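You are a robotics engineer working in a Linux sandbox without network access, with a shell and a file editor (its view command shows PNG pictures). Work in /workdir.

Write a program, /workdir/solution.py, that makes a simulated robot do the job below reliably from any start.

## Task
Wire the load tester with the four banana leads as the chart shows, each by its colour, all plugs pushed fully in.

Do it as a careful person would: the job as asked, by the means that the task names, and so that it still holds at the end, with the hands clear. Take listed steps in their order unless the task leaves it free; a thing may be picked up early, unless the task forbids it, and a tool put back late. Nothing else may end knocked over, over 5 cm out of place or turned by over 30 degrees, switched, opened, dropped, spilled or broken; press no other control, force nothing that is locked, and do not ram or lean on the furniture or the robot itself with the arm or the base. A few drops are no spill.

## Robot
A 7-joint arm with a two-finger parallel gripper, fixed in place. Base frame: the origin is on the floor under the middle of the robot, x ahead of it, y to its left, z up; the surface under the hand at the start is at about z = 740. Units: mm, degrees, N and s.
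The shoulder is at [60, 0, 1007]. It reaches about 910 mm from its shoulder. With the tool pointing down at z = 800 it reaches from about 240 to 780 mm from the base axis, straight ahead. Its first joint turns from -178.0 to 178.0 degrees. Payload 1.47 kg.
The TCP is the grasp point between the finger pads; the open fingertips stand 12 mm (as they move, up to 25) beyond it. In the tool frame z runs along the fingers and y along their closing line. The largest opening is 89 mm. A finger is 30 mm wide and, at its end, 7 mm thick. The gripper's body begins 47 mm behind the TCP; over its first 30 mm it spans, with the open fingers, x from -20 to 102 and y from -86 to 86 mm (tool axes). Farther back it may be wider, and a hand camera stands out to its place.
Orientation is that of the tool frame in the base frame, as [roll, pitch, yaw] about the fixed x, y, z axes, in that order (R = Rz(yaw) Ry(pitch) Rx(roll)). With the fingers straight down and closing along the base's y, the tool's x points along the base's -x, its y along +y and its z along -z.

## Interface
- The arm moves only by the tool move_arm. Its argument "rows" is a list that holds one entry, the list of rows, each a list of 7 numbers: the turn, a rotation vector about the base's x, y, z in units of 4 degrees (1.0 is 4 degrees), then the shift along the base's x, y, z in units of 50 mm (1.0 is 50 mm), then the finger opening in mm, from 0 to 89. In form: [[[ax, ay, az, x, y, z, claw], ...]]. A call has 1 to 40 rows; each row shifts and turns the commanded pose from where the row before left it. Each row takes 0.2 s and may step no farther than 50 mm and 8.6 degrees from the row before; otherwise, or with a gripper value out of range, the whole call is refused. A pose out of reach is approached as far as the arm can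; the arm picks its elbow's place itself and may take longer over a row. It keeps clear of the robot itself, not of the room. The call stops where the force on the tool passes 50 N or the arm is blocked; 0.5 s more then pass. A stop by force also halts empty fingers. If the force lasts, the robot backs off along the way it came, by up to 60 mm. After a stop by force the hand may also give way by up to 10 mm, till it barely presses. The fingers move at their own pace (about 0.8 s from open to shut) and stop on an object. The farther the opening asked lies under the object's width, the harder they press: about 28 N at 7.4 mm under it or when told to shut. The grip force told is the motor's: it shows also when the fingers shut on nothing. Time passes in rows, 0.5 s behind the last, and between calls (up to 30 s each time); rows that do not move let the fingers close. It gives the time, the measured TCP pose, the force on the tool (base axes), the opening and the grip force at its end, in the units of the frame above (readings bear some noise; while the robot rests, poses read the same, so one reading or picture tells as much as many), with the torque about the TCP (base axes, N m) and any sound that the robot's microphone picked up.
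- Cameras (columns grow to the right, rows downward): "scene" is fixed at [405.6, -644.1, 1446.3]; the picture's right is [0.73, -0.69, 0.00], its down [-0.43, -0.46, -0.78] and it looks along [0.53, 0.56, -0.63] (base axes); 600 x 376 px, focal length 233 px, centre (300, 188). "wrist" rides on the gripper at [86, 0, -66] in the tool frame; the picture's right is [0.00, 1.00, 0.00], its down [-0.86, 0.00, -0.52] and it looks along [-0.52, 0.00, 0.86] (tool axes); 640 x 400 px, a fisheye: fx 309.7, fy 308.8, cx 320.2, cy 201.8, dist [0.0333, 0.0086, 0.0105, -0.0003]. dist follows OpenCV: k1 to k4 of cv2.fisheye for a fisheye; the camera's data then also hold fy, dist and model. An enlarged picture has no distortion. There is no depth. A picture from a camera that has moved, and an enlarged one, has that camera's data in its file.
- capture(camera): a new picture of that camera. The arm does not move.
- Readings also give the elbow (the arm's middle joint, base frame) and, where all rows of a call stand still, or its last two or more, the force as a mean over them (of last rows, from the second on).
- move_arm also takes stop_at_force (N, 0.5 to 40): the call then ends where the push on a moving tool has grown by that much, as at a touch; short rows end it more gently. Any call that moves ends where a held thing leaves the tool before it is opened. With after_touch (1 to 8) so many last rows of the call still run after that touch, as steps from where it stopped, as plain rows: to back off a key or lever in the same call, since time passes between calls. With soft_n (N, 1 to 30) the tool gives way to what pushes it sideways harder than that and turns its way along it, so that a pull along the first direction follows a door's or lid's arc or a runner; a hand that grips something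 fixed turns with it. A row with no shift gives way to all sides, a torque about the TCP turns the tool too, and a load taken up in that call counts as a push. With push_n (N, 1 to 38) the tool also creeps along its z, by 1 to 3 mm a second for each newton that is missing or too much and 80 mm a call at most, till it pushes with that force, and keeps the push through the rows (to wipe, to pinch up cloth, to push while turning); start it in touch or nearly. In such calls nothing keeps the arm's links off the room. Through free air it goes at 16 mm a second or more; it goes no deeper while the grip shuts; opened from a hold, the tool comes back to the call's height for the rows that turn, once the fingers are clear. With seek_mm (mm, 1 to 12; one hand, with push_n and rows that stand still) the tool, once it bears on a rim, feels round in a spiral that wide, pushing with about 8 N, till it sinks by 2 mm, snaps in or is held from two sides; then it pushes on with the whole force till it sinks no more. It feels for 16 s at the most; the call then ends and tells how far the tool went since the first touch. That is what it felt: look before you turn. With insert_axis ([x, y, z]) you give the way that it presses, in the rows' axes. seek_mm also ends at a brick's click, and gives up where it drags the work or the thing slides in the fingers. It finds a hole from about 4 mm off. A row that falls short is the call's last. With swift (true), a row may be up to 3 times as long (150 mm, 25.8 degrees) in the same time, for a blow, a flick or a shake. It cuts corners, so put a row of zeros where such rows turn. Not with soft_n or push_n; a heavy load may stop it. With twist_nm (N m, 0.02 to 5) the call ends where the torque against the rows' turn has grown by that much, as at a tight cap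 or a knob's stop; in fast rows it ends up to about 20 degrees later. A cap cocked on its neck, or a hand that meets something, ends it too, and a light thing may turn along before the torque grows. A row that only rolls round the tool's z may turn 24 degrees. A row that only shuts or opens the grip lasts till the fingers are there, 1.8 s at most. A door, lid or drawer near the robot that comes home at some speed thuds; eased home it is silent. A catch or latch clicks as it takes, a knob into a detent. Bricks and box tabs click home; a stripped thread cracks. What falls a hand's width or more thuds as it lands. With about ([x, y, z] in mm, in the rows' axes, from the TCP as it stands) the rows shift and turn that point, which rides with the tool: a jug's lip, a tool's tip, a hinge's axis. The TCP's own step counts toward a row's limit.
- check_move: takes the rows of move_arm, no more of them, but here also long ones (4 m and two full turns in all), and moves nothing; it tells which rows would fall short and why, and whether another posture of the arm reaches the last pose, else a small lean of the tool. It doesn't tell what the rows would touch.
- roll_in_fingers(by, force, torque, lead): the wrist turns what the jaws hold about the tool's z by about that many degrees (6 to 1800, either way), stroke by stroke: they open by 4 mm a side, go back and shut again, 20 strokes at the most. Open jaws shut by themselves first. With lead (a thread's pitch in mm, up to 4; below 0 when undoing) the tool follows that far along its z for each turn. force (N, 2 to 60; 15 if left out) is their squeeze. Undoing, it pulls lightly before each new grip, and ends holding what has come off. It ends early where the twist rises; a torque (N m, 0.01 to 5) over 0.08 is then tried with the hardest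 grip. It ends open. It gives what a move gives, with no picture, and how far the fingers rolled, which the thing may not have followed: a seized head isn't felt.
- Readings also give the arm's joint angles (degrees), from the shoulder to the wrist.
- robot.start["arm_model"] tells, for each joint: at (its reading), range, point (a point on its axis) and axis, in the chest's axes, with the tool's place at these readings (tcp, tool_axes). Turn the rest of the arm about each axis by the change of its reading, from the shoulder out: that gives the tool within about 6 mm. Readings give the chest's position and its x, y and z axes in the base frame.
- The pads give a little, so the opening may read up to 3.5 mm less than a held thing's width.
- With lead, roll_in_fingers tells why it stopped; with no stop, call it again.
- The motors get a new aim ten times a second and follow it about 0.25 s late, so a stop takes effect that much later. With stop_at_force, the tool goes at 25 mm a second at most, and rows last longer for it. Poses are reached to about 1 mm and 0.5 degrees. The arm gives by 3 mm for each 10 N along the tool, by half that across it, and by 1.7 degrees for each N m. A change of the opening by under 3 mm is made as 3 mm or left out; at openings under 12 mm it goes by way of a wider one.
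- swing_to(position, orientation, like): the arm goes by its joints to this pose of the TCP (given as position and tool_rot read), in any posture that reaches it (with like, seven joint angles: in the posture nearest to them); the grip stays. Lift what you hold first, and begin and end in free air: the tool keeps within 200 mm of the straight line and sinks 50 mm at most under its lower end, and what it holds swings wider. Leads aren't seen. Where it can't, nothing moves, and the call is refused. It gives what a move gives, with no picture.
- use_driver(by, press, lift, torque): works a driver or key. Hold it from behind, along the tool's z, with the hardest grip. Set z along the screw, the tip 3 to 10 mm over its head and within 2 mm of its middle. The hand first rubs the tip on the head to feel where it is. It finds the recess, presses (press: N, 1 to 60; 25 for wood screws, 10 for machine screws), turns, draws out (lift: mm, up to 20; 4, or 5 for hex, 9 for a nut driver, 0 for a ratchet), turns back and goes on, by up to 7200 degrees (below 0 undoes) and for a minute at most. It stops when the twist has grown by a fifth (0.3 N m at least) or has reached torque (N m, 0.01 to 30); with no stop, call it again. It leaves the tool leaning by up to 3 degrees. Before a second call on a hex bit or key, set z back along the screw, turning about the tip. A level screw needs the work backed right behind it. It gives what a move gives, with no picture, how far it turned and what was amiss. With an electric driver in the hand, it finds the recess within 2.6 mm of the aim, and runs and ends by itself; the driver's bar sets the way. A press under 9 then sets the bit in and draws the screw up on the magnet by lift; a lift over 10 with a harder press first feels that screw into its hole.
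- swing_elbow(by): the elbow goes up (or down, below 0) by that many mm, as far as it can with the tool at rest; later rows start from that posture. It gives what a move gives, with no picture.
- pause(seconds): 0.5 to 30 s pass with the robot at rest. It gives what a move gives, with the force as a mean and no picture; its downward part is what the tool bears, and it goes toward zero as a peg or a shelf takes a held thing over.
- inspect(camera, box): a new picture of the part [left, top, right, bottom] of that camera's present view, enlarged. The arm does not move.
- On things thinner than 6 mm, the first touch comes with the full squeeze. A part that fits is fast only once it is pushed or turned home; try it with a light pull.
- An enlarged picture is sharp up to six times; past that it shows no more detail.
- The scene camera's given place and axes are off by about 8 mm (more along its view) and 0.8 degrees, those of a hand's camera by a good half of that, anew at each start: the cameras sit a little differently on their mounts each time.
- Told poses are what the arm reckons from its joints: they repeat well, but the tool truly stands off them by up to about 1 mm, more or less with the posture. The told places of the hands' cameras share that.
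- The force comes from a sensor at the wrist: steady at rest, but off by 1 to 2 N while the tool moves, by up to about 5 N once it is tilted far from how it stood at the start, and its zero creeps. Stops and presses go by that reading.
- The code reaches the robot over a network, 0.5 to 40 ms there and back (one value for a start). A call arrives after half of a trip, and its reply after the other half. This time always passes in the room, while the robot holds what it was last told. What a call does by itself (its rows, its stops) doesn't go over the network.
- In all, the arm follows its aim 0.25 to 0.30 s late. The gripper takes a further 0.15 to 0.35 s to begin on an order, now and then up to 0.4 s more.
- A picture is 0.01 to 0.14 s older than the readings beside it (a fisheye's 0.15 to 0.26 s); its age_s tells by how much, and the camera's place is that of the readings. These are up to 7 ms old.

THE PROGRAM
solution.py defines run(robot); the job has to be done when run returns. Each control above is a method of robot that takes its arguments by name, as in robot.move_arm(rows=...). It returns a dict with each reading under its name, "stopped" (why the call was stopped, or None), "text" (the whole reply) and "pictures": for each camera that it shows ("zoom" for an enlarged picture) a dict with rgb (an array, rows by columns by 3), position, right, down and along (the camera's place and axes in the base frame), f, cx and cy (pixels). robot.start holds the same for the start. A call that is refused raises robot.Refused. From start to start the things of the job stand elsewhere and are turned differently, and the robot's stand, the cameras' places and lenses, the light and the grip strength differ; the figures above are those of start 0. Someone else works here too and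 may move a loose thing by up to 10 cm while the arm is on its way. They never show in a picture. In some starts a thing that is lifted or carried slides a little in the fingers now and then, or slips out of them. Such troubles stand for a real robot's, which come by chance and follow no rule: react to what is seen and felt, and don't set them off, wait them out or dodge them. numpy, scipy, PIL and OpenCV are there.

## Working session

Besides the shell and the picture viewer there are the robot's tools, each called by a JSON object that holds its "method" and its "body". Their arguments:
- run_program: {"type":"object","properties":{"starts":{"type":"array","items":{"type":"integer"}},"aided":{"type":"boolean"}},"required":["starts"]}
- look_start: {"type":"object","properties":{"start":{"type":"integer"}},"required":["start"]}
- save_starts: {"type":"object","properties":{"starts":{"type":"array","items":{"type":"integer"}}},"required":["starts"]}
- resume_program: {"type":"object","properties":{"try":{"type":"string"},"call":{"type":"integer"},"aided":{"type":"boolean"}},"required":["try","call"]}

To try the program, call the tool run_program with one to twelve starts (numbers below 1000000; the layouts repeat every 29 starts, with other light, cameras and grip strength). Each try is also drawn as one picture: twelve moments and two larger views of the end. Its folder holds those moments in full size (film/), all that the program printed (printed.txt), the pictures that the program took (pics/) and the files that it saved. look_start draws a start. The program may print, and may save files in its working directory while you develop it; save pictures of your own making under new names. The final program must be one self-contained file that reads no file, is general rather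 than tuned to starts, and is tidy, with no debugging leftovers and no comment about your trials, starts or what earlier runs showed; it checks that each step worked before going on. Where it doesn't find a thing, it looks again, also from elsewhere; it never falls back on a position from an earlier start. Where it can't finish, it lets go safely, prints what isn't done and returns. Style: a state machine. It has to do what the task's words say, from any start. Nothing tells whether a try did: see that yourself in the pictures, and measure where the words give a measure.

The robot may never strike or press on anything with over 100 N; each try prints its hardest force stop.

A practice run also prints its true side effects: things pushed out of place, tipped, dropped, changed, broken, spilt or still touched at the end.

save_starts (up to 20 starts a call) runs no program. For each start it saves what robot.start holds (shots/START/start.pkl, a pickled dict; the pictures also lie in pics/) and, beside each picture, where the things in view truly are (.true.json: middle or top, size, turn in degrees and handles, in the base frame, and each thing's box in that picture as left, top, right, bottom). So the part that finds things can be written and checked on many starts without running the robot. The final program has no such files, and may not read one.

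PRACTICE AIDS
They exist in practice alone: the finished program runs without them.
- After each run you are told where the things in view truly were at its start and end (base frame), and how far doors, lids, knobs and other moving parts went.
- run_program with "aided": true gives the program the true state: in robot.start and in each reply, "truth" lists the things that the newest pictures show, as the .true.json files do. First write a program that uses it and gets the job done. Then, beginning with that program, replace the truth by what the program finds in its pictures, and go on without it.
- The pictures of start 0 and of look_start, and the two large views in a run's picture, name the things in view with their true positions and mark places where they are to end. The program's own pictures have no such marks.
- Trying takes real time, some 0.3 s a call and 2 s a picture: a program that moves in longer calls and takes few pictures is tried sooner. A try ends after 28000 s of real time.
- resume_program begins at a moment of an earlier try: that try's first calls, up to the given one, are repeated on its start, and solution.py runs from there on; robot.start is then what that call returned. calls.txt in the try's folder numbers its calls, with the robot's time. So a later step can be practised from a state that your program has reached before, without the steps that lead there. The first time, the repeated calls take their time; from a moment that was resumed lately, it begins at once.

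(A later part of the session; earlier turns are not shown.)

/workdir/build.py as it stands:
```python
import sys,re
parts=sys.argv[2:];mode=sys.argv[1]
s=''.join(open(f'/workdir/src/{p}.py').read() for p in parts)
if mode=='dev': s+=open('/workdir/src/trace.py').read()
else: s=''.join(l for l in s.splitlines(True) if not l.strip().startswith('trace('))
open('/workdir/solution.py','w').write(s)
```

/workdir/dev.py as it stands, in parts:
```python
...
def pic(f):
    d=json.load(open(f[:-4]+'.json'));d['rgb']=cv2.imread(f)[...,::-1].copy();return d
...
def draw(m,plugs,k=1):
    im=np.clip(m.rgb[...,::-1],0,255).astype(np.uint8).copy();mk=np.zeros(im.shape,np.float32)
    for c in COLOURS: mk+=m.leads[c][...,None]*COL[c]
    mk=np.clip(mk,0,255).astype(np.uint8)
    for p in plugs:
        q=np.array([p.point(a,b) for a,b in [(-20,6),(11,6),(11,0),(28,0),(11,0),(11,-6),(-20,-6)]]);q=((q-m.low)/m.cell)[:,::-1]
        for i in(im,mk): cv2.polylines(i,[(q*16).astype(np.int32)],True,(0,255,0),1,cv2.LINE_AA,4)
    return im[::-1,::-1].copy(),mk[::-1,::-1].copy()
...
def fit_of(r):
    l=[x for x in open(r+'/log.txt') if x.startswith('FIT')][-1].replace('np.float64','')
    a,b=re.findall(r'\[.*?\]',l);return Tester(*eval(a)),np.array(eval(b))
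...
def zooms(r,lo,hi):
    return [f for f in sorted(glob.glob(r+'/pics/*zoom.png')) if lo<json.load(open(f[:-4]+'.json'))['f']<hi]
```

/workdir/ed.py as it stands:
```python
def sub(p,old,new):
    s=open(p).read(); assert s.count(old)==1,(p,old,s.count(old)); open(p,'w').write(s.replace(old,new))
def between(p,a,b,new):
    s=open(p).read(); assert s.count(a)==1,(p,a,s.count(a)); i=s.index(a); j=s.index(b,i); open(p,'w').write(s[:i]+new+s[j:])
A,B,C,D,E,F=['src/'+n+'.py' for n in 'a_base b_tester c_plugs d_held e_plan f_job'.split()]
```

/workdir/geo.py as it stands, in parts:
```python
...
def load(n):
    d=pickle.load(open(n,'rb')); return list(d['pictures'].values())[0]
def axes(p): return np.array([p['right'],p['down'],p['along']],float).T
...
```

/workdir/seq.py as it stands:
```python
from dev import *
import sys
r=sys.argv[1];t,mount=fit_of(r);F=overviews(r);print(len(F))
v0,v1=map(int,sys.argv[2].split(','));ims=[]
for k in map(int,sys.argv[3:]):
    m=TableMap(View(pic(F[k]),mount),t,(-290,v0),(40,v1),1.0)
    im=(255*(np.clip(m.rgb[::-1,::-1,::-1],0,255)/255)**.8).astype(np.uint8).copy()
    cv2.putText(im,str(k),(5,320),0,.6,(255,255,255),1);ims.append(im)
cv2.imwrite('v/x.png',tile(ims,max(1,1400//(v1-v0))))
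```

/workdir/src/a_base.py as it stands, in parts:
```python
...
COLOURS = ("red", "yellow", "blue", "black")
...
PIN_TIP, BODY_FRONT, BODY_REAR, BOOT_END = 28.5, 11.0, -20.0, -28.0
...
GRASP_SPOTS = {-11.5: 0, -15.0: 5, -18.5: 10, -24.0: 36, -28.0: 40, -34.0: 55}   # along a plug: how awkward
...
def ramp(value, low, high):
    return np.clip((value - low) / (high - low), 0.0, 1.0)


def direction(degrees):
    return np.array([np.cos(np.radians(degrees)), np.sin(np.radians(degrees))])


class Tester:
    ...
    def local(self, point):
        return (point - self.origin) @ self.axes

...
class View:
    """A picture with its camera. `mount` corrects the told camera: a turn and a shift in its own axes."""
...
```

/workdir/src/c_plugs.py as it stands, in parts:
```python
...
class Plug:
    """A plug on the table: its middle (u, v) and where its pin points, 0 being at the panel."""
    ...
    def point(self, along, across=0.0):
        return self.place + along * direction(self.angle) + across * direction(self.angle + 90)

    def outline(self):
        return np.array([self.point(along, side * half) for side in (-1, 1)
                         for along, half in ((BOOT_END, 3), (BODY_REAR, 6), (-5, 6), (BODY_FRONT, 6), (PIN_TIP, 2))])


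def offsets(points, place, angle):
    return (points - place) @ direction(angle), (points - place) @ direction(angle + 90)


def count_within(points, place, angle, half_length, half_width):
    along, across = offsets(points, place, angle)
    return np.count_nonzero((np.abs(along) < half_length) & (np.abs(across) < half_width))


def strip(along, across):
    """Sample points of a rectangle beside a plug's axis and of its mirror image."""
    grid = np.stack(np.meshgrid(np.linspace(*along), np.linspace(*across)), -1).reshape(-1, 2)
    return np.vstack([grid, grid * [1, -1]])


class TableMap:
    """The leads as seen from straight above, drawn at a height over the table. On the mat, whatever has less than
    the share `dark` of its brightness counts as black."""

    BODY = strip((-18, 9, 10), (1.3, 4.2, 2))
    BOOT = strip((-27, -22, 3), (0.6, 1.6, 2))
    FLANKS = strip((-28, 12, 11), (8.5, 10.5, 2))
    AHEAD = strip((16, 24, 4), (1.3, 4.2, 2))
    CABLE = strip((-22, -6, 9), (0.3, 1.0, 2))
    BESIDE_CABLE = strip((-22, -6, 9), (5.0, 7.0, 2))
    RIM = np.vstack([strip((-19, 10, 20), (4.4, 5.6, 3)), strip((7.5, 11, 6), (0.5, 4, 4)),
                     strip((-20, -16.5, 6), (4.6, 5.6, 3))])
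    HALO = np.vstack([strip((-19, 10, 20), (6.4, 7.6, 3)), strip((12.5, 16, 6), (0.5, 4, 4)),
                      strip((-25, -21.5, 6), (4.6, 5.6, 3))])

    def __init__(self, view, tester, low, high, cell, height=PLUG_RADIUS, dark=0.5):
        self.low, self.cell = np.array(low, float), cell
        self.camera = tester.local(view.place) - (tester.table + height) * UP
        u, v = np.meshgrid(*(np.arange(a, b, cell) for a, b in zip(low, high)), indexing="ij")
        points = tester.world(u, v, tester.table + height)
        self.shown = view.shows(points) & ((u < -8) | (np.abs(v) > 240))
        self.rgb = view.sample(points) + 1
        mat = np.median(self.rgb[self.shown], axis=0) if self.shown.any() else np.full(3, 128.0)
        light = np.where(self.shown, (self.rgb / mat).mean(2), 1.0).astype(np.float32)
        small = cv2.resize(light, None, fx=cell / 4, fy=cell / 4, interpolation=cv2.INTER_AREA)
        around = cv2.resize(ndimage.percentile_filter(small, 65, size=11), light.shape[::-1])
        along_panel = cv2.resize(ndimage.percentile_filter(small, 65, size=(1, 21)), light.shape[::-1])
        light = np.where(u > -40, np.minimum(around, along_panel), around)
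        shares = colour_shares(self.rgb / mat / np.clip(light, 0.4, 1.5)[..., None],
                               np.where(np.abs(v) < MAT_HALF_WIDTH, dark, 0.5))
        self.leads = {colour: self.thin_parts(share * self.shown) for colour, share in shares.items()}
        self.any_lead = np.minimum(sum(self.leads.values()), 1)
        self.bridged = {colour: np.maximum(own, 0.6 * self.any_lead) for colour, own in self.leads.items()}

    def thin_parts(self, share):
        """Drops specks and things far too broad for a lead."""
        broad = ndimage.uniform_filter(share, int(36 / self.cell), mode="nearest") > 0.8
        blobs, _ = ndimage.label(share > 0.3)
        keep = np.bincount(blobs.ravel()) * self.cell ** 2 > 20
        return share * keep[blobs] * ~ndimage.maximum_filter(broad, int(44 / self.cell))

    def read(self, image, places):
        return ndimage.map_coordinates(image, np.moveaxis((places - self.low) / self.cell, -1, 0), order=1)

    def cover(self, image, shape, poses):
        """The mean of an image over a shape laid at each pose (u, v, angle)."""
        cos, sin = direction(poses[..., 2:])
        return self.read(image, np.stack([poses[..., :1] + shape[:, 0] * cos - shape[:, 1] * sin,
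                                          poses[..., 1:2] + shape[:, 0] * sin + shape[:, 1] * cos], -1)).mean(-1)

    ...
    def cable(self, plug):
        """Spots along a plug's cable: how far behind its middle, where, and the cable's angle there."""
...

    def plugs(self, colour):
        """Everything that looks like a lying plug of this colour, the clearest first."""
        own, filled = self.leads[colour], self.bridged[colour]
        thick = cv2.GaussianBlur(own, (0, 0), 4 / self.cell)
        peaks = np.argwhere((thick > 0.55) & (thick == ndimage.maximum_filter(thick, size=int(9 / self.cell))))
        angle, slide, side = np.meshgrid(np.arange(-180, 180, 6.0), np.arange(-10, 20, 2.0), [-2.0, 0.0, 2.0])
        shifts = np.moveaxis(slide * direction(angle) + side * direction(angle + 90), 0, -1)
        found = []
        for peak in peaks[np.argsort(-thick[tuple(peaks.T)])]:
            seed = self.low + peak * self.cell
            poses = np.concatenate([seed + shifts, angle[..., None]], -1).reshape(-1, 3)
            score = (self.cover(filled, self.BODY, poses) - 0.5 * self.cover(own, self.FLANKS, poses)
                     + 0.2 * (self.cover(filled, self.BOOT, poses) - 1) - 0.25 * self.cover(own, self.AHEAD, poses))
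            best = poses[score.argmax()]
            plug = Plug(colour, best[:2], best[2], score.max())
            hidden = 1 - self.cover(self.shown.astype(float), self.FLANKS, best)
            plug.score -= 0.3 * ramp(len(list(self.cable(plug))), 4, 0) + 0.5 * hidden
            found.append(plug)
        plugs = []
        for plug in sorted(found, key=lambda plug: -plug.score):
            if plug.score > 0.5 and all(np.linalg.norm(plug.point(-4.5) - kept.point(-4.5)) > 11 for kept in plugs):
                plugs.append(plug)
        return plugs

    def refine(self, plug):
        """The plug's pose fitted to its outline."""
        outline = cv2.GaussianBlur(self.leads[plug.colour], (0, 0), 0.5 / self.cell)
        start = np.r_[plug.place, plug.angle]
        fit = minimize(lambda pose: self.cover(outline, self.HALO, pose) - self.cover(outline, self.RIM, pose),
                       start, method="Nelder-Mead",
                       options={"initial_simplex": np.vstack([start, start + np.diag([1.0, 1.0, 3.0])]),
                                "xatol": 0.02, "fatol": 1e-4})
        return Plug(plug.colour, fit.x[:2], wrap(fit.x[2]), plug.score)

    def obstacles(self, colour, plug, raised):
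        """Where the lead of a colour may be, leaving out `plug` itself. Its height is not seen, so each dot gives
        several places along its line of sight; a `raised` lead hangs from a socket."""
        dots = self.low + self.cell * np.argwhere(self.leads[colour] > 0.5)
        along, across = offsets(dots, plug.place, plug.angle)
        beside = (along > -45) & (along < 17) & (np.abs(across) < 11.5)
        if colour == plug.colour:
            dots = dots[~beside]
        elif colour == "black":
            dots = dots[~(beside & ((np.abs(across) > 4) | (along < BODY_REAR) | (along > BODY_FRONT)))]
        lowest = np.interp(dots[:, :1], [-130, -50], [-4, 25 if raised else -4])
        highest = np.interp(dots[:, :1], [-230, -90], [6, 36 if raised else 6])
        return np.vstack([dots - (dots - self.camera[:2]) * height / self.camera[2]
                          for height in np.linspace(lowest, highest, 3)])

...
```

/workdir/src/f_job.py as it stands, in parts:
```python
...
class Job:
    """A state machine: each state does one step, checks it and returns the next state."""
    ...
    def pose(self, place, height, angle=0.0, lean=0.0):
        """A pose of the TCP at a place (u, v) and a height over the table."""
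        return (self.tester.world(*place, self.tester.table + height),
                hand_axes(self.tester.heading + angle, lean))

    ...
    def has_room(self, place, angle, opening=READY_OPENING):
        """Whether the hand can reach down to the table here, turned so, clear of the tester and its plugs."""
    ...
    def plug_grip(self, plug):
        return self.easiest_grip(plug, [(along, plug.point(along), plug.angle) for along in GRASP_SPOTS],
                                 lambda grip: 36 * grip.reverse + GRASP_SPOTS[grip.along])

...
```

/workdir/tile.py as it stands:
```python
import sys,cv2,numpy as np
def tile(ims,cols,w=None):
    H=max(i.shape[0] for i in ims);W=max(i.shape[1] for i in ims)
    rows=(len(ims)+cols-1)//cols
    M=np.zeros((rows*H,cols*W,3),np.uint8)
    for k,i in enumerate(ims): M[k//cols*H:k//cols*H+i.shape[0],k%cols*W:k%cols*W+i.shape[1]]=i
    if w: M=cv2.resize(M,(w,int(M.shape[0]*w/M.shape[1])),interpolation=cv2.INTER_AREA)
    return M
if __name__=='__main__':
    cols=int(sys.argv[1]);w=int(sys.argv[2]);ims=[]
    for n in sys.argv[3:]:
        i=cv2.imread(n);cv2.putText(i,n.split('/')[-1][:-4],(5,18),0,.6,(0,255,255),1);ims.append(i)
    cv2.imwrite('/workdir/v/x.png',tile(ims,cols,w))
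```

View /workdir/v/x.png

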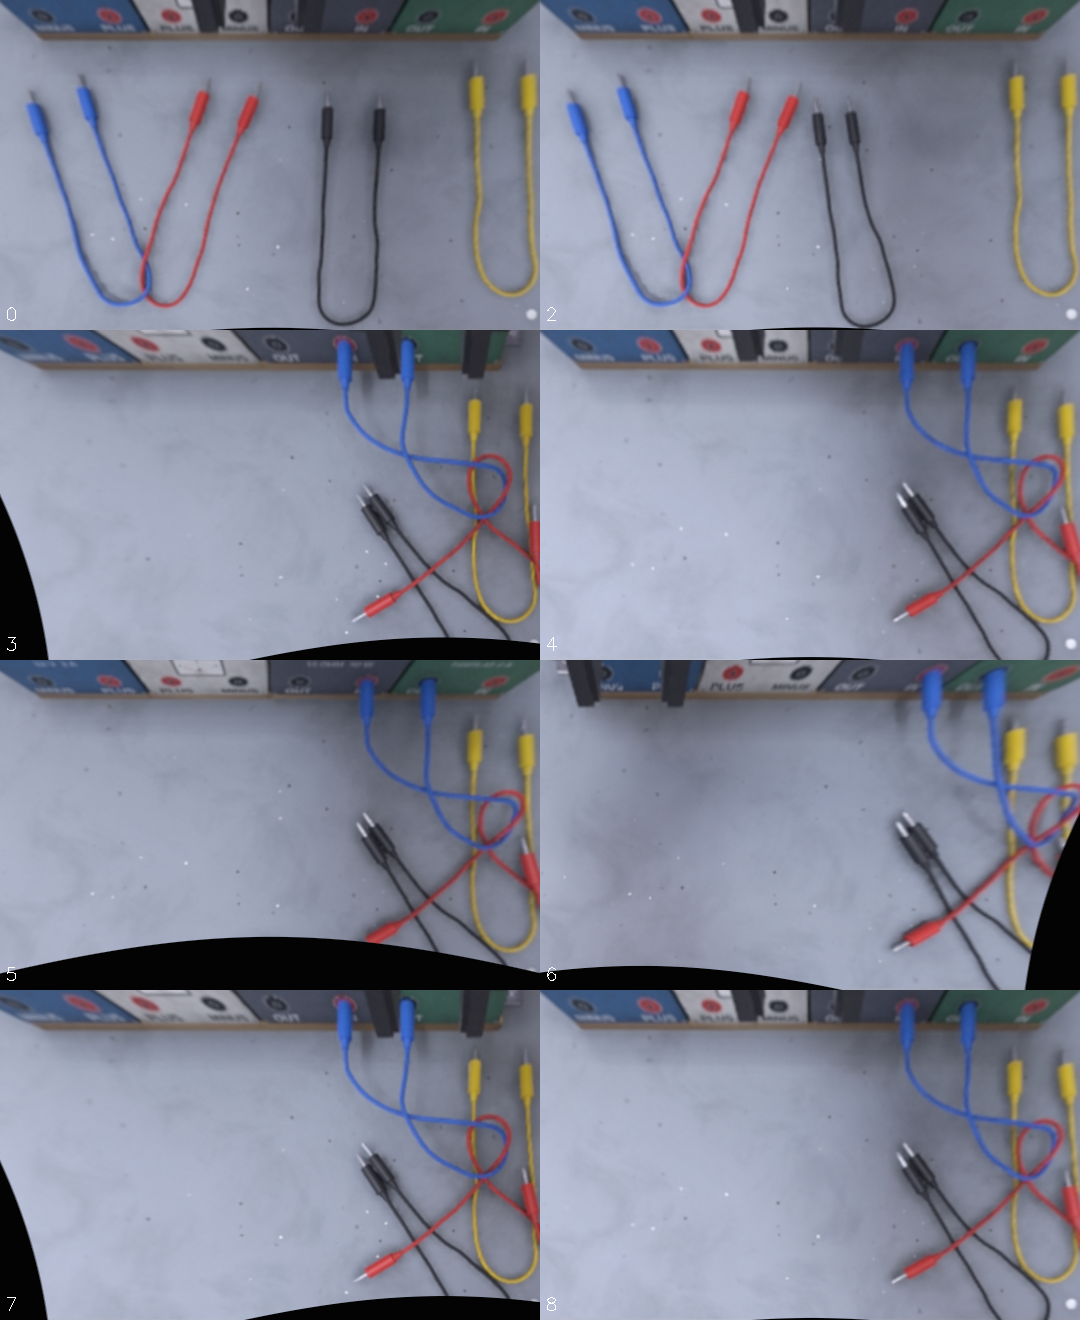

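```bash
cd /workdir && cat dev.py; ls runs/021_start13/pics | head -20; ls runs/021_start13/pics | tail -5
```

```text
from solution import *
import json,glob,time,pickle
from tile import tile
def pic(f):
    d=json.load(open(f[:-4]+'.json'));d['rgb']=cv2.imread(f)[...,::-1].copy();return d
COL=dict(red=(0,0,255),yellow=(0,220,255),blue=(255,80,0),black=(255,255,255))
def draw(m,plugs,k=1):
    im=np.clip(m.rgb[...,::-1],0,255).astype(np.uint8).copy();mk=np.zeros(im.shape,np.float32)
    for c in COLOURS: mk+=m.leads[c][...,None]*COL[c]
    mk=np.clip(mk,0,255).astype(np.uint8)
    for p in plugs:
        q=np.array([p.point(a,b) for a,b in [(-20,6),(11,6),(11,0),(28,0),(11,0),(11,-6),(-20,-6)]]);q=((q-m.low)/m.cell)[:,::-1]
        for i in(im,mk): cv2.polylines(i,[(q*16).astype(np.int32)],True,(0,255,0),1,cv2.LINE_AA,4)
    return im[::-1,::-1].copy(),mk[::-1,::-1].copy()
def draw_hold(v,p,R,h):
    im=v.rgb[...,::-1].copy();im=(255*(im/255.)**.7).astype(np.uint8)
    i,o,w=plug_edges()
    for q in v.pixels(p+(h.middle+(i+o)/2@h.axes.T)@R.T): cv2.circle(im,(int(q[0]*16),int(q[1]*16)),28,(0,255,0),-1,cv2.LINE_AA,4)
    return im
import re
def fit_of(r):
    l=[x for x in open(r+'/log.txt') if x.startswith('FIT')][-1].replace('np.float64','')
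    a,b=re.findall(r'\[.*?\]',l);return Tester(*eval(a)),np.array(eval(b))
def overviews(r):
    t,m=fit_of(r);out=[]
    for f in sorted(glob.glob(r+'/pics/*wrist.png')):
        d=json.load(open(f[:-4]+'.json'))
        if d['along'][2]<-.92 and d['position'][2]>1000: out.append(f)
    return out
def tool_pose(start,P):
    s=pickle.load(open(f'shots/{start%29}/start.pkl','rb')) if isinstance(start,int) else start
    W=s['pictures']['wrist'];C0=np.array([W['right'],W['down'],W['along']]).T;R0=turn('xyz',s['tool_rot'])
    C=np.array([P['right'],P['down'],P['along']]).T
    R=Rotation.from_matrix(C@C0.T@R0).as_matrix()
    return np.array(P['position'])-R@R0.T@(np.array(W['position'])-s['position']),R
def zooms(r,lo,hi):
    return [f for f in sorted(glob.glob(r+'/pics/*zoom.png')) if lo<json.load(open(f[:-4]+'.json'))['f']<hi]
000_scene.json
000_scene.png
000_wrist.json
000_wrist.png
004_wrist.json
004_wrist.png
007_zoom.json
007_zoom.png
009_wrist.json
009_wrist.png
011_wrist.json
011_wrist.png
014_wrist.json
014_wrist.png
016_wrist.json
016_wrist.png
019_wrist.json
019_wrist.png
021_zoom.json
021_zoom.png
991_wrist.png
993_wrist.json
993_wrist.png
997_wrist.json
997_wrist.png
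```

```bash
cd /workdir && sed -i "s#sorted(glob.glob(r+'/pics/\*wrist.png'))#sorted(glob.glob(r+'/pics/*wrist.png'),key=lambda f:int(f.split('/')[-1].split('_')[0]))#; s#sorted(glob.glob(r+'/pics/\*zoom.png'))#sorted(glob.glob(r+'/pics/*zoom.png'),key=lambda f:int(f.split('/')[-1].split('_')[0]))#" dev.py && python3 seq.py runs/021_start13 -270,270 2 3 4 5 6 7 11 15
```

```text
138
```

View /workdir/v/x.png

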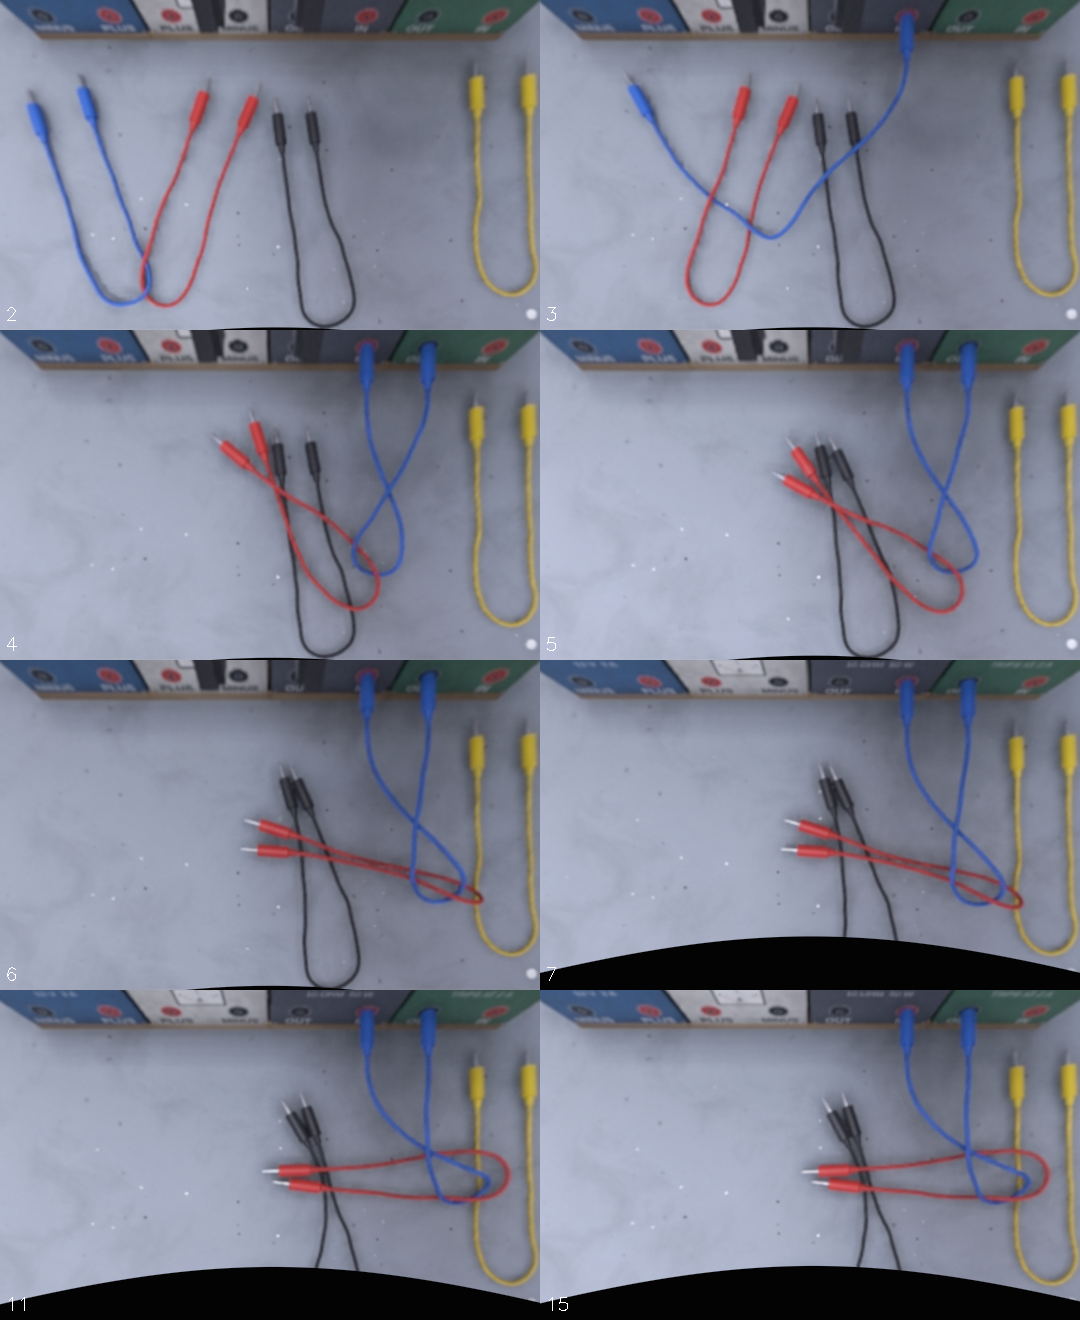

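```bash
cd /workdir && sed -n 240,268p runs/021_start13/log.txt | cut -c1-220; cat > t16.py <<'E'
from dev import *
r='runs/021_start13';t,mount=fit_of(r)
s=pickle.load(open('shots/13/start.pkl','rb'))
class R: start=s
j=Job(R);j.tester=t;j.filled={5,6}
j.loose=[Plug('red',np.array([-65.,12]),18,1),Plug('black',np.array([-86.,-9]),8,1)]
p=Plug('red',np.array([-80.,39]),50,1)
print(t.origin,t.heading,j.plug_grip(p))
for a in GRASP_SPOTS:
    print(a,[ (sk,j.has_room(p.point(a),50+sk,20+34*abs(direction(sk)[1])),count_within(np.vstack([o.outline() for o in j.loose]),p.point(a),50+sk,16,17+17*abs(direction(sk)[1]))) for sk in (-20,-8,0,8,20)])
E
python3 t16.py
```

```text
   move [601.8 243.1 860. ] err [-0.2  0.2  0.3] [0. 0. 0.] F [ 0.2 -0.5 -0.1] w 19.5 J [-27.5  49.3 146.1]  
   move [ 428.2  270.8 1000. ] err [ 0.2 -0.7  0.2] [0.1 0.1 0.1] F [-0.54 -0.31  0.35] w 19.5 J [-27.8  80.8 170.1]  
loose [('red', [-65.0, 12.0], 18, 1.0), ('yellow', [-50.0, -207.0], 1, 1.0), ('black', [-84.0, -43.0], 11, 0.99), ('red', [-82.0, 38.0], 50, 0.99), ('black', [-86.0, -9.0], 8, 0.98), ('yellow', [-48.0, -259.0], 0, 0.84)]
plan red 1 [('yellow', -207, -207), ('black', -43, -43), ('black', -9, -9), ('yellow', -259, -259)]
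== look_closely
   move [438.7 330.6 865. ] err [-0.3 -0.7  0.1] [-0.1  0.2  0. ] F [ 0.59  0.37 -0.43] w 19.5 J [-23.6  49.2 170.2]  
plug red [-80.5  38.9] 50.1 1.0
== tow
TOW Grip(along=np.float64(-105.0), place=array([-142.30505417,  -45.56168453]), angle=np.float64(59.075710626043616), opening=np.float64(20.0), reverse=False)
   move [444.9 222.9 865. ] err [ 0.2 -0.7 -0. ] [-0.   0.2 -0. ] F [ 0.12 -0.18 -0.03] w 19.5 J [-22.9  44.4  97.6]  
   move [445.3 221.2 818.6] err [-0.1 -1.1  0.1] [-0.   0.2 -0. ] F [0.1 0.  0.1] w 19.5 J [-21.6  37.2  93.4]  
   move [445.3 221.2 781.6] err [ 0.6 -0.6  0.4] [-0.   0.2 -0. ] F [ 0.2 -0.3  0.2] w 19.5 J [-23.2  32.2  88.2]  
   move [445.3 221.2 781.6] err [ 0.4 -0.7  0.5] [-0.   0.2 -0. ] F [ 0.32 -0.22  0.28] w 19.5 J [-23.2  32.2  88.2]  
   move [445.  221.8 781.3] err [-0.3 -0.3 -0.2] [-0.1  0.3 -0.1] F [ 0.3 -0.2  0.3] w 19.5 J [-23.1  32.   88.3]  
   move [445.5 221.6 781.7] err [-0.1  0.1  0.2] [-0.2 -0.  -0.1] F [ 0.1 -0.5 -0.3] w 19.5 J [-23.2  31.5  88.6]  
   move [445.4 221.3 781.5] err [ 0.2 -0.6  0.6] [-0.2  0.2 -0.2] F [ 0.1 -0.4 -0.1] w 19.5 J [-23.1  32.2  88.2]  
   move [445.4 221.3 761.5] err [-0.1 -0.5  7. ] [-0.2  0.1 -0.2] F [ 0.  -0.3  1.2] w 19.5 J [-21.9  30.3  86.6] stopped in row 9: the force on the tool changed by as much as was aske 
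   move [445.3 220.8 748.5] err [ 0.1 -0.4 19.9] [0. 0. 0.] F [-0.8 -0.5  2.6] w 19.5 J [-21.9  30.2  86.4] stopped in row 3: the force on the tool changed by as much as was aske 
stand 1.8
   move [445.4 220.4 769.4] err [-0.1 -0.1 -0.8] [-0.   0.1  0. ] F [-0.1  0.   1.1] w 19.5 J [-21.9  30.3  86.5]  
   move [445.4 220.4 769.4] err [-0.2 -0.1 -0.7] [-0.   0.1  0. ] F [-0.22 -0.18  0.74] w 3.2 J [-21.9  30.4  86.6]  
TOW width 3.2 [-170.  -74.]
   move [446.  181.8 773.6] err [ 0.6  0.1 -0.6] [-0.   0.1  0. ] F [ 0.1  0.  -0.2] w 3.2 J [-23.7  30.2  82.5]  
FAILED red 3.2
   move [446.6 181.9 773. ] err [ 0.   0.  -0.1] [-0.   0.1  0. ] F [ 0.04 -0.13 -0.24] w 20.0 J [-23.7  30.2  82.6]  
== survey
   move [446.6 181.9 860. ] err [ 0.3  0.1 -1. ] [0. 0. 0.] F [ 0.  -0.3  0.2] w 20.0 J [-26.7  43.2  93.3]  
   move [ 428.2  270.8 1000. ] err [ 0.3  0.7 -0.3] [ 0.1 -0.1  0.1] F [-0.05 -0.28  0.06] w 20.0 J [-18.3  80.5 170.9]  
loose [('yellow', [-50.0, -207.0], 1, 1.0), ('red', [-90.0, 8.0], 35, 0.96), ('red', [-115.0, 14.0], 62, 0.93), ('yellow', [-48.0, -259.0], 1, 0.84), ('black', [-92.0, -31.0], 26, 0.83), ('black', [-88.0, -13.0], 12, 0.7
[512.637 356.114   0.   ] 45.283 None
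-11.5 [(-20, True, np.int64(2)), (-8, True, np.int64(1)), (0, True, np.int64(1)), (8, True, np.int64(1)), (20, True, np.int64(1))]
-15.0 [(-20, True, np.int64(3)), (-8, True, np.int64(1)), (0, True, np.int64(1)), (8, True, np.int64(1)), (20, True, np.int64(2))]
-18.5 [(-20, True, np.int64(4)), (-8, True, np.int64(3)), (0, True, np.int64(2)), (8, True, np.int64(1)), (20, True, np.int64(2))]
-24.0 [(-20, True, np.int64(3)), (-8, True, np.int64(4)), (0, True, np.int64(3)), (8, True, np.int64(3)), (20, True, np.int64(3))]
-28.0 [(-20, True, np.int64(4)), (-8, True, np.int64(3)), (0, True, np.int64(3)), (8, True, np.int64(4)), (20, True, np.int64(4))]
-34.0 [(-20, True, np.int64(6)), (-8, True, np.int64(4)), (0, True, np.int64(3)), (8, True, np.int64(4)), (20, True, np.int64(4))]
```

```bash
cd /workdir && cat > cl.py <<'E'
from dev import *
import sys
def closeups(r):
    """(file, colour, place) of each close look that found its plug"""
    t,mount=fit_of(r);out=[]
    Z=[f for f in zooms(r,0,1e9)]
    return Z
r=sys.argv[1];t,mount=fit_of(r)
Z=[f for f in zooms(r,0,1e9)]
from collections import Counter
print(Counter(round(json.load(open(f[:-4]+'.json'))['f'],-1) for f in Z))
E
python3 cl.py runs/021_start13; cat ov.py callno.py; head -c 600 runs/021_start13/calls.txt
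```

```text
Counter({640.0: 50, 1330.0: 4, 950.0: 3, 440.0: 1})
from dev import *
import sys
r=sys.argv[1];t,mount=fit_of(r);F=overviews(r);print(len(F),[f[-14:-10] for f in F])
ims=[]
for k in map(int,sys.argv[2:]):
    m=TableMap(View(pic(F[k]),mount),t,(-400,-400),(30,400),1.0)
    P=[m.refine(p) for c in COLOURS for p in m.plugs(c)]
    print(k,[(p.colour,p.place.round().tolist(),round(p.angle),round(float(p.score),2)) for p in P]);ims+=draw(m,P)
cv2.imwrite('v/x.png',tile(ims,2,1400))
import sys
r,n=sys.argv[1],int(sys.argv[2])
k=sum(l.startswith('   move') for l in open(r+'/log.txt').readlines()[:n])
print([l.strip() for l in open(r+'/calls.txt') if 'move_arm' in l][k-1])
1 8.1 s swing_to
2 10.6 s move_arm
3 10.7 s capture
4 13.1 s move_arm
5 13.1 s inspect
6 15.0 s move_arm
7 15.0 s capture
8 17.3 s move_arm
9 17.3 s capture
10 20.8 s move_arm
11 20.8 s capture
12 24.4 s move_arm
13 24.4 s capture
14 26.6 s move_arm
15 26.6 s capture
16 28.9 s move_arm
17 28.9 s inspect
18 30.1 s move_arm
19 32.3 s move_arm
20 33.2 s move_arm
21 34.2 s move_arm
22 35.1 s move_arm
23 36.0 s move_arm
24 38.5 s move_arm
25 39.2 s move_arm
26 41.2 s move_arm
27 43.0 s move_arm
28 45.4 s move_arm
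29 47.0 s move_arm
30 48.5 s move_arm
31 52.8 s move_arm
32 54.6 s move_arm
33 54.6 s 
```

```bash
cd /workdir && cat > cl.py <<'E'
from dev import *
import sys
def closeups(r):
    t,mount=fit_of(r);out=[]
    for f in zooms(r,600,700):
        v=View(pic(f),mount);c=t.local(v.place);a=v.axes[:,2]@t.axes
        out.append((f,v,(c+a*(t.table+6-c[2])/a[2])[:2]))
    return t,out
if __name__=='__main__':
    r=sys.argv[1];t,C=closeups(r);ims=[];print(len(C))
    for k in map(int,sys.argv[2:]):
        f,v,place=C[k];m=TableMap(v,t,place-75,place+75,0.5)
        P=[m.refine(p) for c in COLOURS for p in m.plugs(c)]
        print(k,f[-13:-9],[(p.colour,p.place.round().tolist(),round(p.angle),round(float(p.score),2)) for p in P]);ims+=draw(m,P)
    cv2.imwrite('v/x.png',tile(ims,4))
E
python3 cl.py runs/021_start13 7 9 10 13 16 20 26 29
```

```text
50
7 /245 [('black', [-93.0, -25.0], 31, 0.55)]
9 /271 []
10 /274 [('black', [-92.0, -26.0], 29, 0.55)]
13 /359 [('red', [-152.0, -42.0], 107, 0.96), ('red', [-182.0, -57.0], 103, 0.93)]
16 /438 [('black', [-107.0, -67.0], 16, 0.58)]
20 /548 [('red', [-159.0, -96.0], 126, 0.67), ('black', [-114.0, -71.0], 47, 0.81), ('black', [-105.0, -84.0], 34, 0.52)]
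26 /650 [('black', [-117.0, -81.0], 37, 0.53)]
29 /679 []
```

View /workdir/v/x.png

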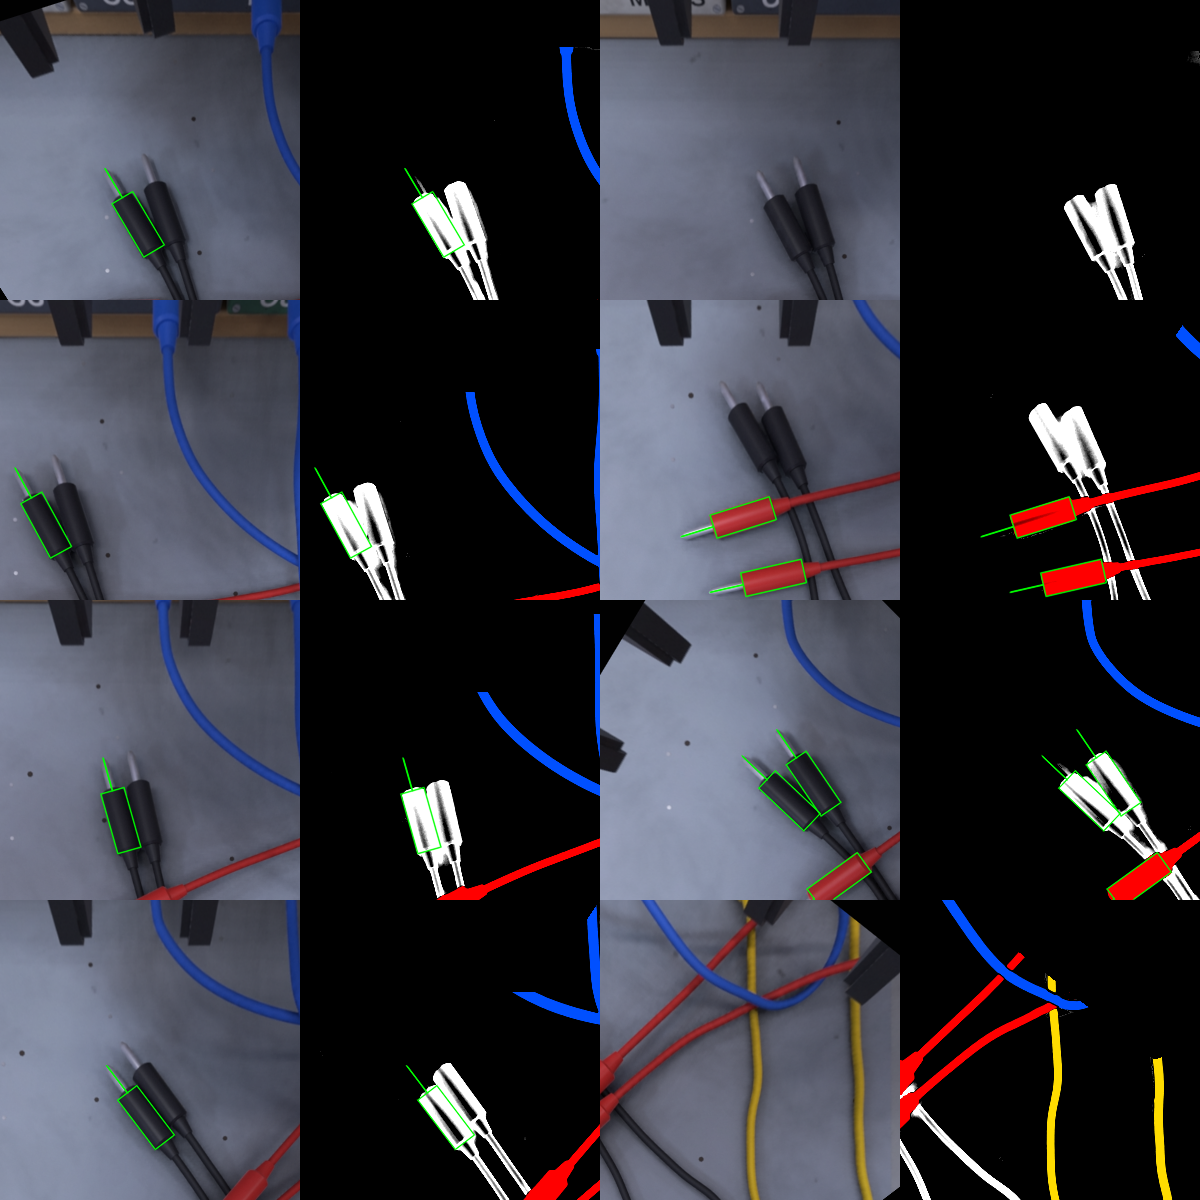

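```bash
cd /workdir && cat src/b_tester.py | sed -n 1,60p; grep -n "def colour_shares" -A16 src/*.py; nproc
```

```text
# ---------------------------------------------------------------- seeing the tester and its chart

def module_colours(view):
    """How blue, white, grey and green each pixel is, like the modules from left to right."""
    level = np.log(cv2.GaussianBlur(view.rgb.astype(np.float32), (0, 0), 0.8) + 4)
    tint = level - level.mean(2, keepdims=True)
    tint -= np.median(tint.reshape(-1, 3), 0)
    light = level.mean(2) - np.percentile(level.mean(2), 75)
    red, green, blue = np.moveaxis(tint, 2, 0)
    plain = ramp(np.linalg.norm(tint, axis=2), 0.3, 0.2)
    return np.dstack([ramp(blue - red, 0.3, 0.55) * ramp(blue - green, 0.1, 0.2),
                      plain * ramp(light, -0.15, 0.05),
                      plain * ramp(light, -0.3, -0.5) * ramp(light, -1.5, -1.2),
                      ramp(green - red, 0.15, 0.3) * ramp(green - blue, 0.1, 0.2)]).astype(np.float32)


def tester_guesses(views, cell=6.0):
    """Rough places of the row of coloured modules, the likeliest first."""
    x, y = np.meshgrid(np.arange(-600, 1150, cell), np.arange(-1100, 1100, cell))
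    tops = np.dstack([x, y, np.full_like(x, TABLE_Z + TESTER_HEIGHT)])
    colours, count = np.zeros((*x.shape, 4), np.float32), np.zeros(x.shape, np.float32)
    for view in views:
        shown = view.shows(tops)
        if view.on_hand:
            fingers = (view.rgb.max(2) < 50) & (np.arange(len(view.rgb)) > view.centre[1] + 30)[:, None]
            fingers = ndimage.binary_dilation(ndimage.binary_opening(fingers, np.ones((9, 9))), iterations=3)
            shown &= view.sample(tops, fingers.astype(np.float32)) < 0.5
        colours += view.sample(tops, module_colours(view)) * shown[..., None]
        count += shown
    colours /= np.maximum(count, 1)[..., None]
    dy, dx = np.mgrid[-41:42, -41:42] * cell
    bearing = np.degrees(np.arctan2(y, x))
    found = []
    for heading in np.arange(-180.0, 180.0, 4.0):
        cos, sin = direction(heading)
        score = (np.abs(wrap(bearing - heading)) < 75).astype(np.float32)
        for k, middle in enumerate(MODULE_V):
            top = (np.abs(dy * cos - dx * sin - middle) < 56) & (np.abs(dx * cos + dy * sin - 40) < 40)
            score *= 0.05 + cv2.filter2D(colours[..., k], -1, top / top.sum(), borderType=cv2.BORDER_CONSTANT)
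        best = np.unravel_index(score.argmax(), score.shape)
        found.append((score[best], Tester(x[best], y[best], heading)))
    guesses = []
    for _, tester in sorted(found, key=lambda item: -item[0]):
        if all(np.linalg.norm(tester.origin - other.origin) > 80 or abs(wrap(tester.heading - other.heading)) > 25
               for other in guesses):
            guesses.append(tester)
    return guesses


def match_red_sockets(view, rough):
    """The tester placed so that its four red sockets fall on red dots of the picture, or None."""
    level = np.log(view.rgb.astype(np.float32) + 8)
    redness = level[..., 0] - level[..., 1:].max(2)
    dots = cv2.GaussianBlur(redness, (0, 0), 3) - cv2.GaussianBlur(redness, (0, 0), 9)
    du, dv = np.meshgrid(np.arange(-50, 51, 2.0), np.arange(-50, 51, 2.0))
    best, found = 0.12, None
    for heading in rough.heading + np.arange(-10, 10.1, 0.5):
        tester = Tester(*rough.origin[:2], heading)
src/b_tester.py:123:def colour_shares(relative, dark=0.5):
src/b_tester.py-124-    """How much each pixel looks like each lead, from its colour relative to a neutral background."""
src/b_tester.py-125-    level = np.log(relative + 0.04)
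src/b_tester.py-126-    red, green, blue = np.moveaxis(level, -1, 0)
src/b_tester.py-127-    shares = {"red": ramp(red - green, 0.45, 0.85),
src/b_tester.py-128-              "yellow": ramp(green - blue, 0.5, 0.85) * ramp(red - green, 0.6, 0.4),
src/b_tester.py-129-              "blue": ramp(blue - red, 0.5, 0.85) * ramp(blue - green, 0.2, 0.4)}
src/b_tester.py-130-    shares["black"] = ramp(relative.max(-1) - dark, 0.08, -0.08) * (1 - np.maximum.reduce(list(shares.values())))
src/b_tester.py-131-    return shares
src/b_tester.py-132-
src/b_tester.py-133-
src/b_tester.py-134-def read_wiring(view, tester):
src/b_tester.py-135-    """The lead colour of each socket, or None. Each wire drops from its terminal, so a line across all
src/b_tester.py-136-    eight of them meets the colours in the order of the sockets."""
src/b_tester.py-137-    v, rise = np.meshgrid(np.arange(290, -290, -0.5), np.arange(100, 250, 1.0))
src/b_tester.py-138-    board = view.sample(tester.world(80 + 0.55 * rise, v, tester.table + rise))
src/b_tester.py-139-    paper = np.percentile(board[:, 300:-300].reshape(-1, 3), 70, axis=0)
2
```

```bash
cd /workdir && cp -r src src_v3 && cat > p1.py <<'E'
from ed import *
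sub(C,'''    def outline(self):
        return np.array([self.point(along, side * half) for side in (-1, 1)
                         for along, half in ((BOOT_END, 3), (BODY_REAR, 6), (-5, 6), (BODY_FRONT, 6), (PIN_TIP, 2))])

''','')
sub(C,'''    FLANKS = strip((-28, 12, 11), (8.5, 10.5, 2))
''','''    FLANKS = strip((-28, 12, 11), (8.5, 10.5, 2))
''')
sub(C,'''        self.leads = {colour: self.thin_parts(share * self.shown) for colour, share in shares.items()}
''','''        shares["black"] = cv2.morphologyEx(shares["black"], cv2.MORPH_CLOSE, self.disc(3.0))   # over its gloss
        self.leads = {colour: self.thin_parts(share * self.shown) for colour, share in shares.items()}
''')
sub(C,'''    def thin_parts(self, share):''','''    def disc(self, diameter):
        return cv2.getStructuringElement(cv2.MORPH_ELLIPSE, (int(diameter / self.cell) | 1,) * 2)

    def thin_parts(self, share):''')
between(C,'''    def plugs(self, colour):''','''    def refine(self, plug):''','''    def likeness(self, colour, poses):
        """How much a plug of a colour seems to lie at each pose. Another may lie along one of its flanks."""
        own, filled = self.leads[colour], self.bridged[colour]
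        freer, fuller = np.sort([self.cover(own, flank, poses) for flank in np.split(self.FLANKS, 2)], axis=0)
        return (self.cover(filled, self.BODY, poses) - 0.4 * freer - 0.15 * fuller
                + 0.2 * (self.cover(filled, self.BOOT, poses) - 1) - 0.25 * self.cover(own, self.AHEAD, poses))

    def plugs(self, colour):
        """Everything that looks like a lying plug of this colour, the clearest first."""
        thick = cv2.GaussianBlur(self.leads[colour], (0, 0), 4 / self.cell)
        peaks = np.argwhere((thick > 0.55) & (thick == ndimage.maximum_filter(thick, size=int(9 / self.cell))))
        angle, slide, side = np.meshgrid(np.arange(-180, 180, 6.0), np.arange(-10, 20, 2.0), np.arange(-8, 9, 2.0))
        shifts = np.moveaxis(slide * direction(angle) + side * direction(angle + 90), 0, -1)
        found = []
        for peak in peaks:
            poses = np.concatenate([self.low + peak * self.cell + shifts, angle[..., None]], -1).reshape(-1, 3)
            poses = poses[self.read(self.bridged[colour], poses[:, :2]) > 0.3]
            score = self.likeness(colour, poses)
            for _ in range(2):
                if score.max(initial=0) < 0.5:
                    break
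                best = poses[score.argmax()]
                plug = Plug(colour, best[:2], best[2], score.max())
                hidden = 1 - self.cover(self.shown.astype(float), self.FLANKS, best)
                plug.score -= 0.3 * ramp(len(list(self.cable(plug))), 4, 0) + 0.5 * hidden
                found.append(plug)
                score[np.abs(offsets(poses[:, :2], plug.place, plug.angle)[1]) < 10] = 0
        plugs = []
        for plug in sorted(found, key=lambda plug: -plug.score):
            if plug.score > 0.5 and not any(plug.is_same(kept) for kept in plugs):
                plugs.append(plug)
        return plugs

''')
sub(C,'''        return self.place + along * direction(self.angle) + across * direction(self.angle + 90)
''','''        return self.place + along * direction(self.angle) + across * direction(self.angle + 90)

    def is_same(self, other):
        return np.linalg.norm(self.point(-4.5) - other.point(-4.5)) < 10
''')
sub(C,'''    def obstacles(self, colour, plug, raised):''','''    def other_plugs(self, plug):
        """Dots on whatever is as thick as a plug, leaving out `plug` itself."""
        solid = (self.any_lead > 0.5).astype(np.uint8)
        corners = [(plug.point(along, across) - self.low)[::-1] / self.cell
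                   for along, across in ((BOOT_END, -7), (BOOT_END, 7), (BODY_FRONT + 2, 7), (BODY_FRONT + 2, -7))]
        cv2.fillConvexPoly(solid, np.round(corners).astype(np.int32), 0)
        return self.low + self.cell * np.argwhere(cv2.morphologyEx(solid, cv2.MORPH_OPEN, self.disc(8.5)))

    def obstacles(self, colour, plug, raised):''')
E
python3 p1.py; sed -n 1,22p src/c_plugs.py; cat b.sh; sh b.sh; python3 cl.py runs/021_start13 7 9 10 13 16 20 26 29
```

```text
# ---------------------------------------------------------------- seeing the leads

@dataclass
class Plug:
    """A plug on the table: its middle (u, v) and where its pin points, 0 being at the panel."""
    colour: str
    place: np.ndarray
    angle: float
    score: float

    def point(self, along, across=0.0):
        return self.place + along * direction(self.angle) + across * direction(self.angle + 90)

    def is_same(self, other):
        return np.linalg.norm(self.point(-4.5) - other.point(-4.5)) < 10


def offsets(points, place, angle):
    return (points - place) @ direction(angle), (points - place) @ direction(angle + 90)

cd /workdir; python3 build.py ${1:-dev} a_base b_tester c_plugs d_held e_plan f_job && python3 -c "import solution"
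50
7 /245 [('black', [-93.0, -25.0], 30, 0.73), ('black', [-87.0, -39.0], 21, 0.67), ('black', [-124.0, -47.0], -154, 0.54)]
9 /271 [('black', [-87.0, -41.0], 17, 0.51)]
10 /274 [('black', [-92.0, -26.0], 28, 0.72), ('black', [-87.0, -40.0], 18, 0.52)]
13 /359 [('red', [-152.0, -42.0], 107, 0.96), ('red', [-182.0, -57.0], 103, 0.93), ('black', [-106.0, -49.0], 30, 0.83), ('black', [-108.0, -65.0], 23, 0.72)]
16 /438 [('black', [-107.0, -67.0], 15, 0.64), ('black', [-103.0, -78.0], 13, 0.6)]
20 /548 [('red', [-159.0, -96.0], 126, 0.68), ('black', [-114.0, -71.0], 47, 0.84), ('black', [-157.0, -116.0], -150, 0.6), ('black', [-103.0, -85.0], 56, 0.59), ('black', [-136.0, -99.0], -123, 0.59)]
26 /650 [('black', [-105.0, -87.0], 36, 0.71), ('black', [-117.0, -81.0], 37, 0.69)]
29 /679 []
```

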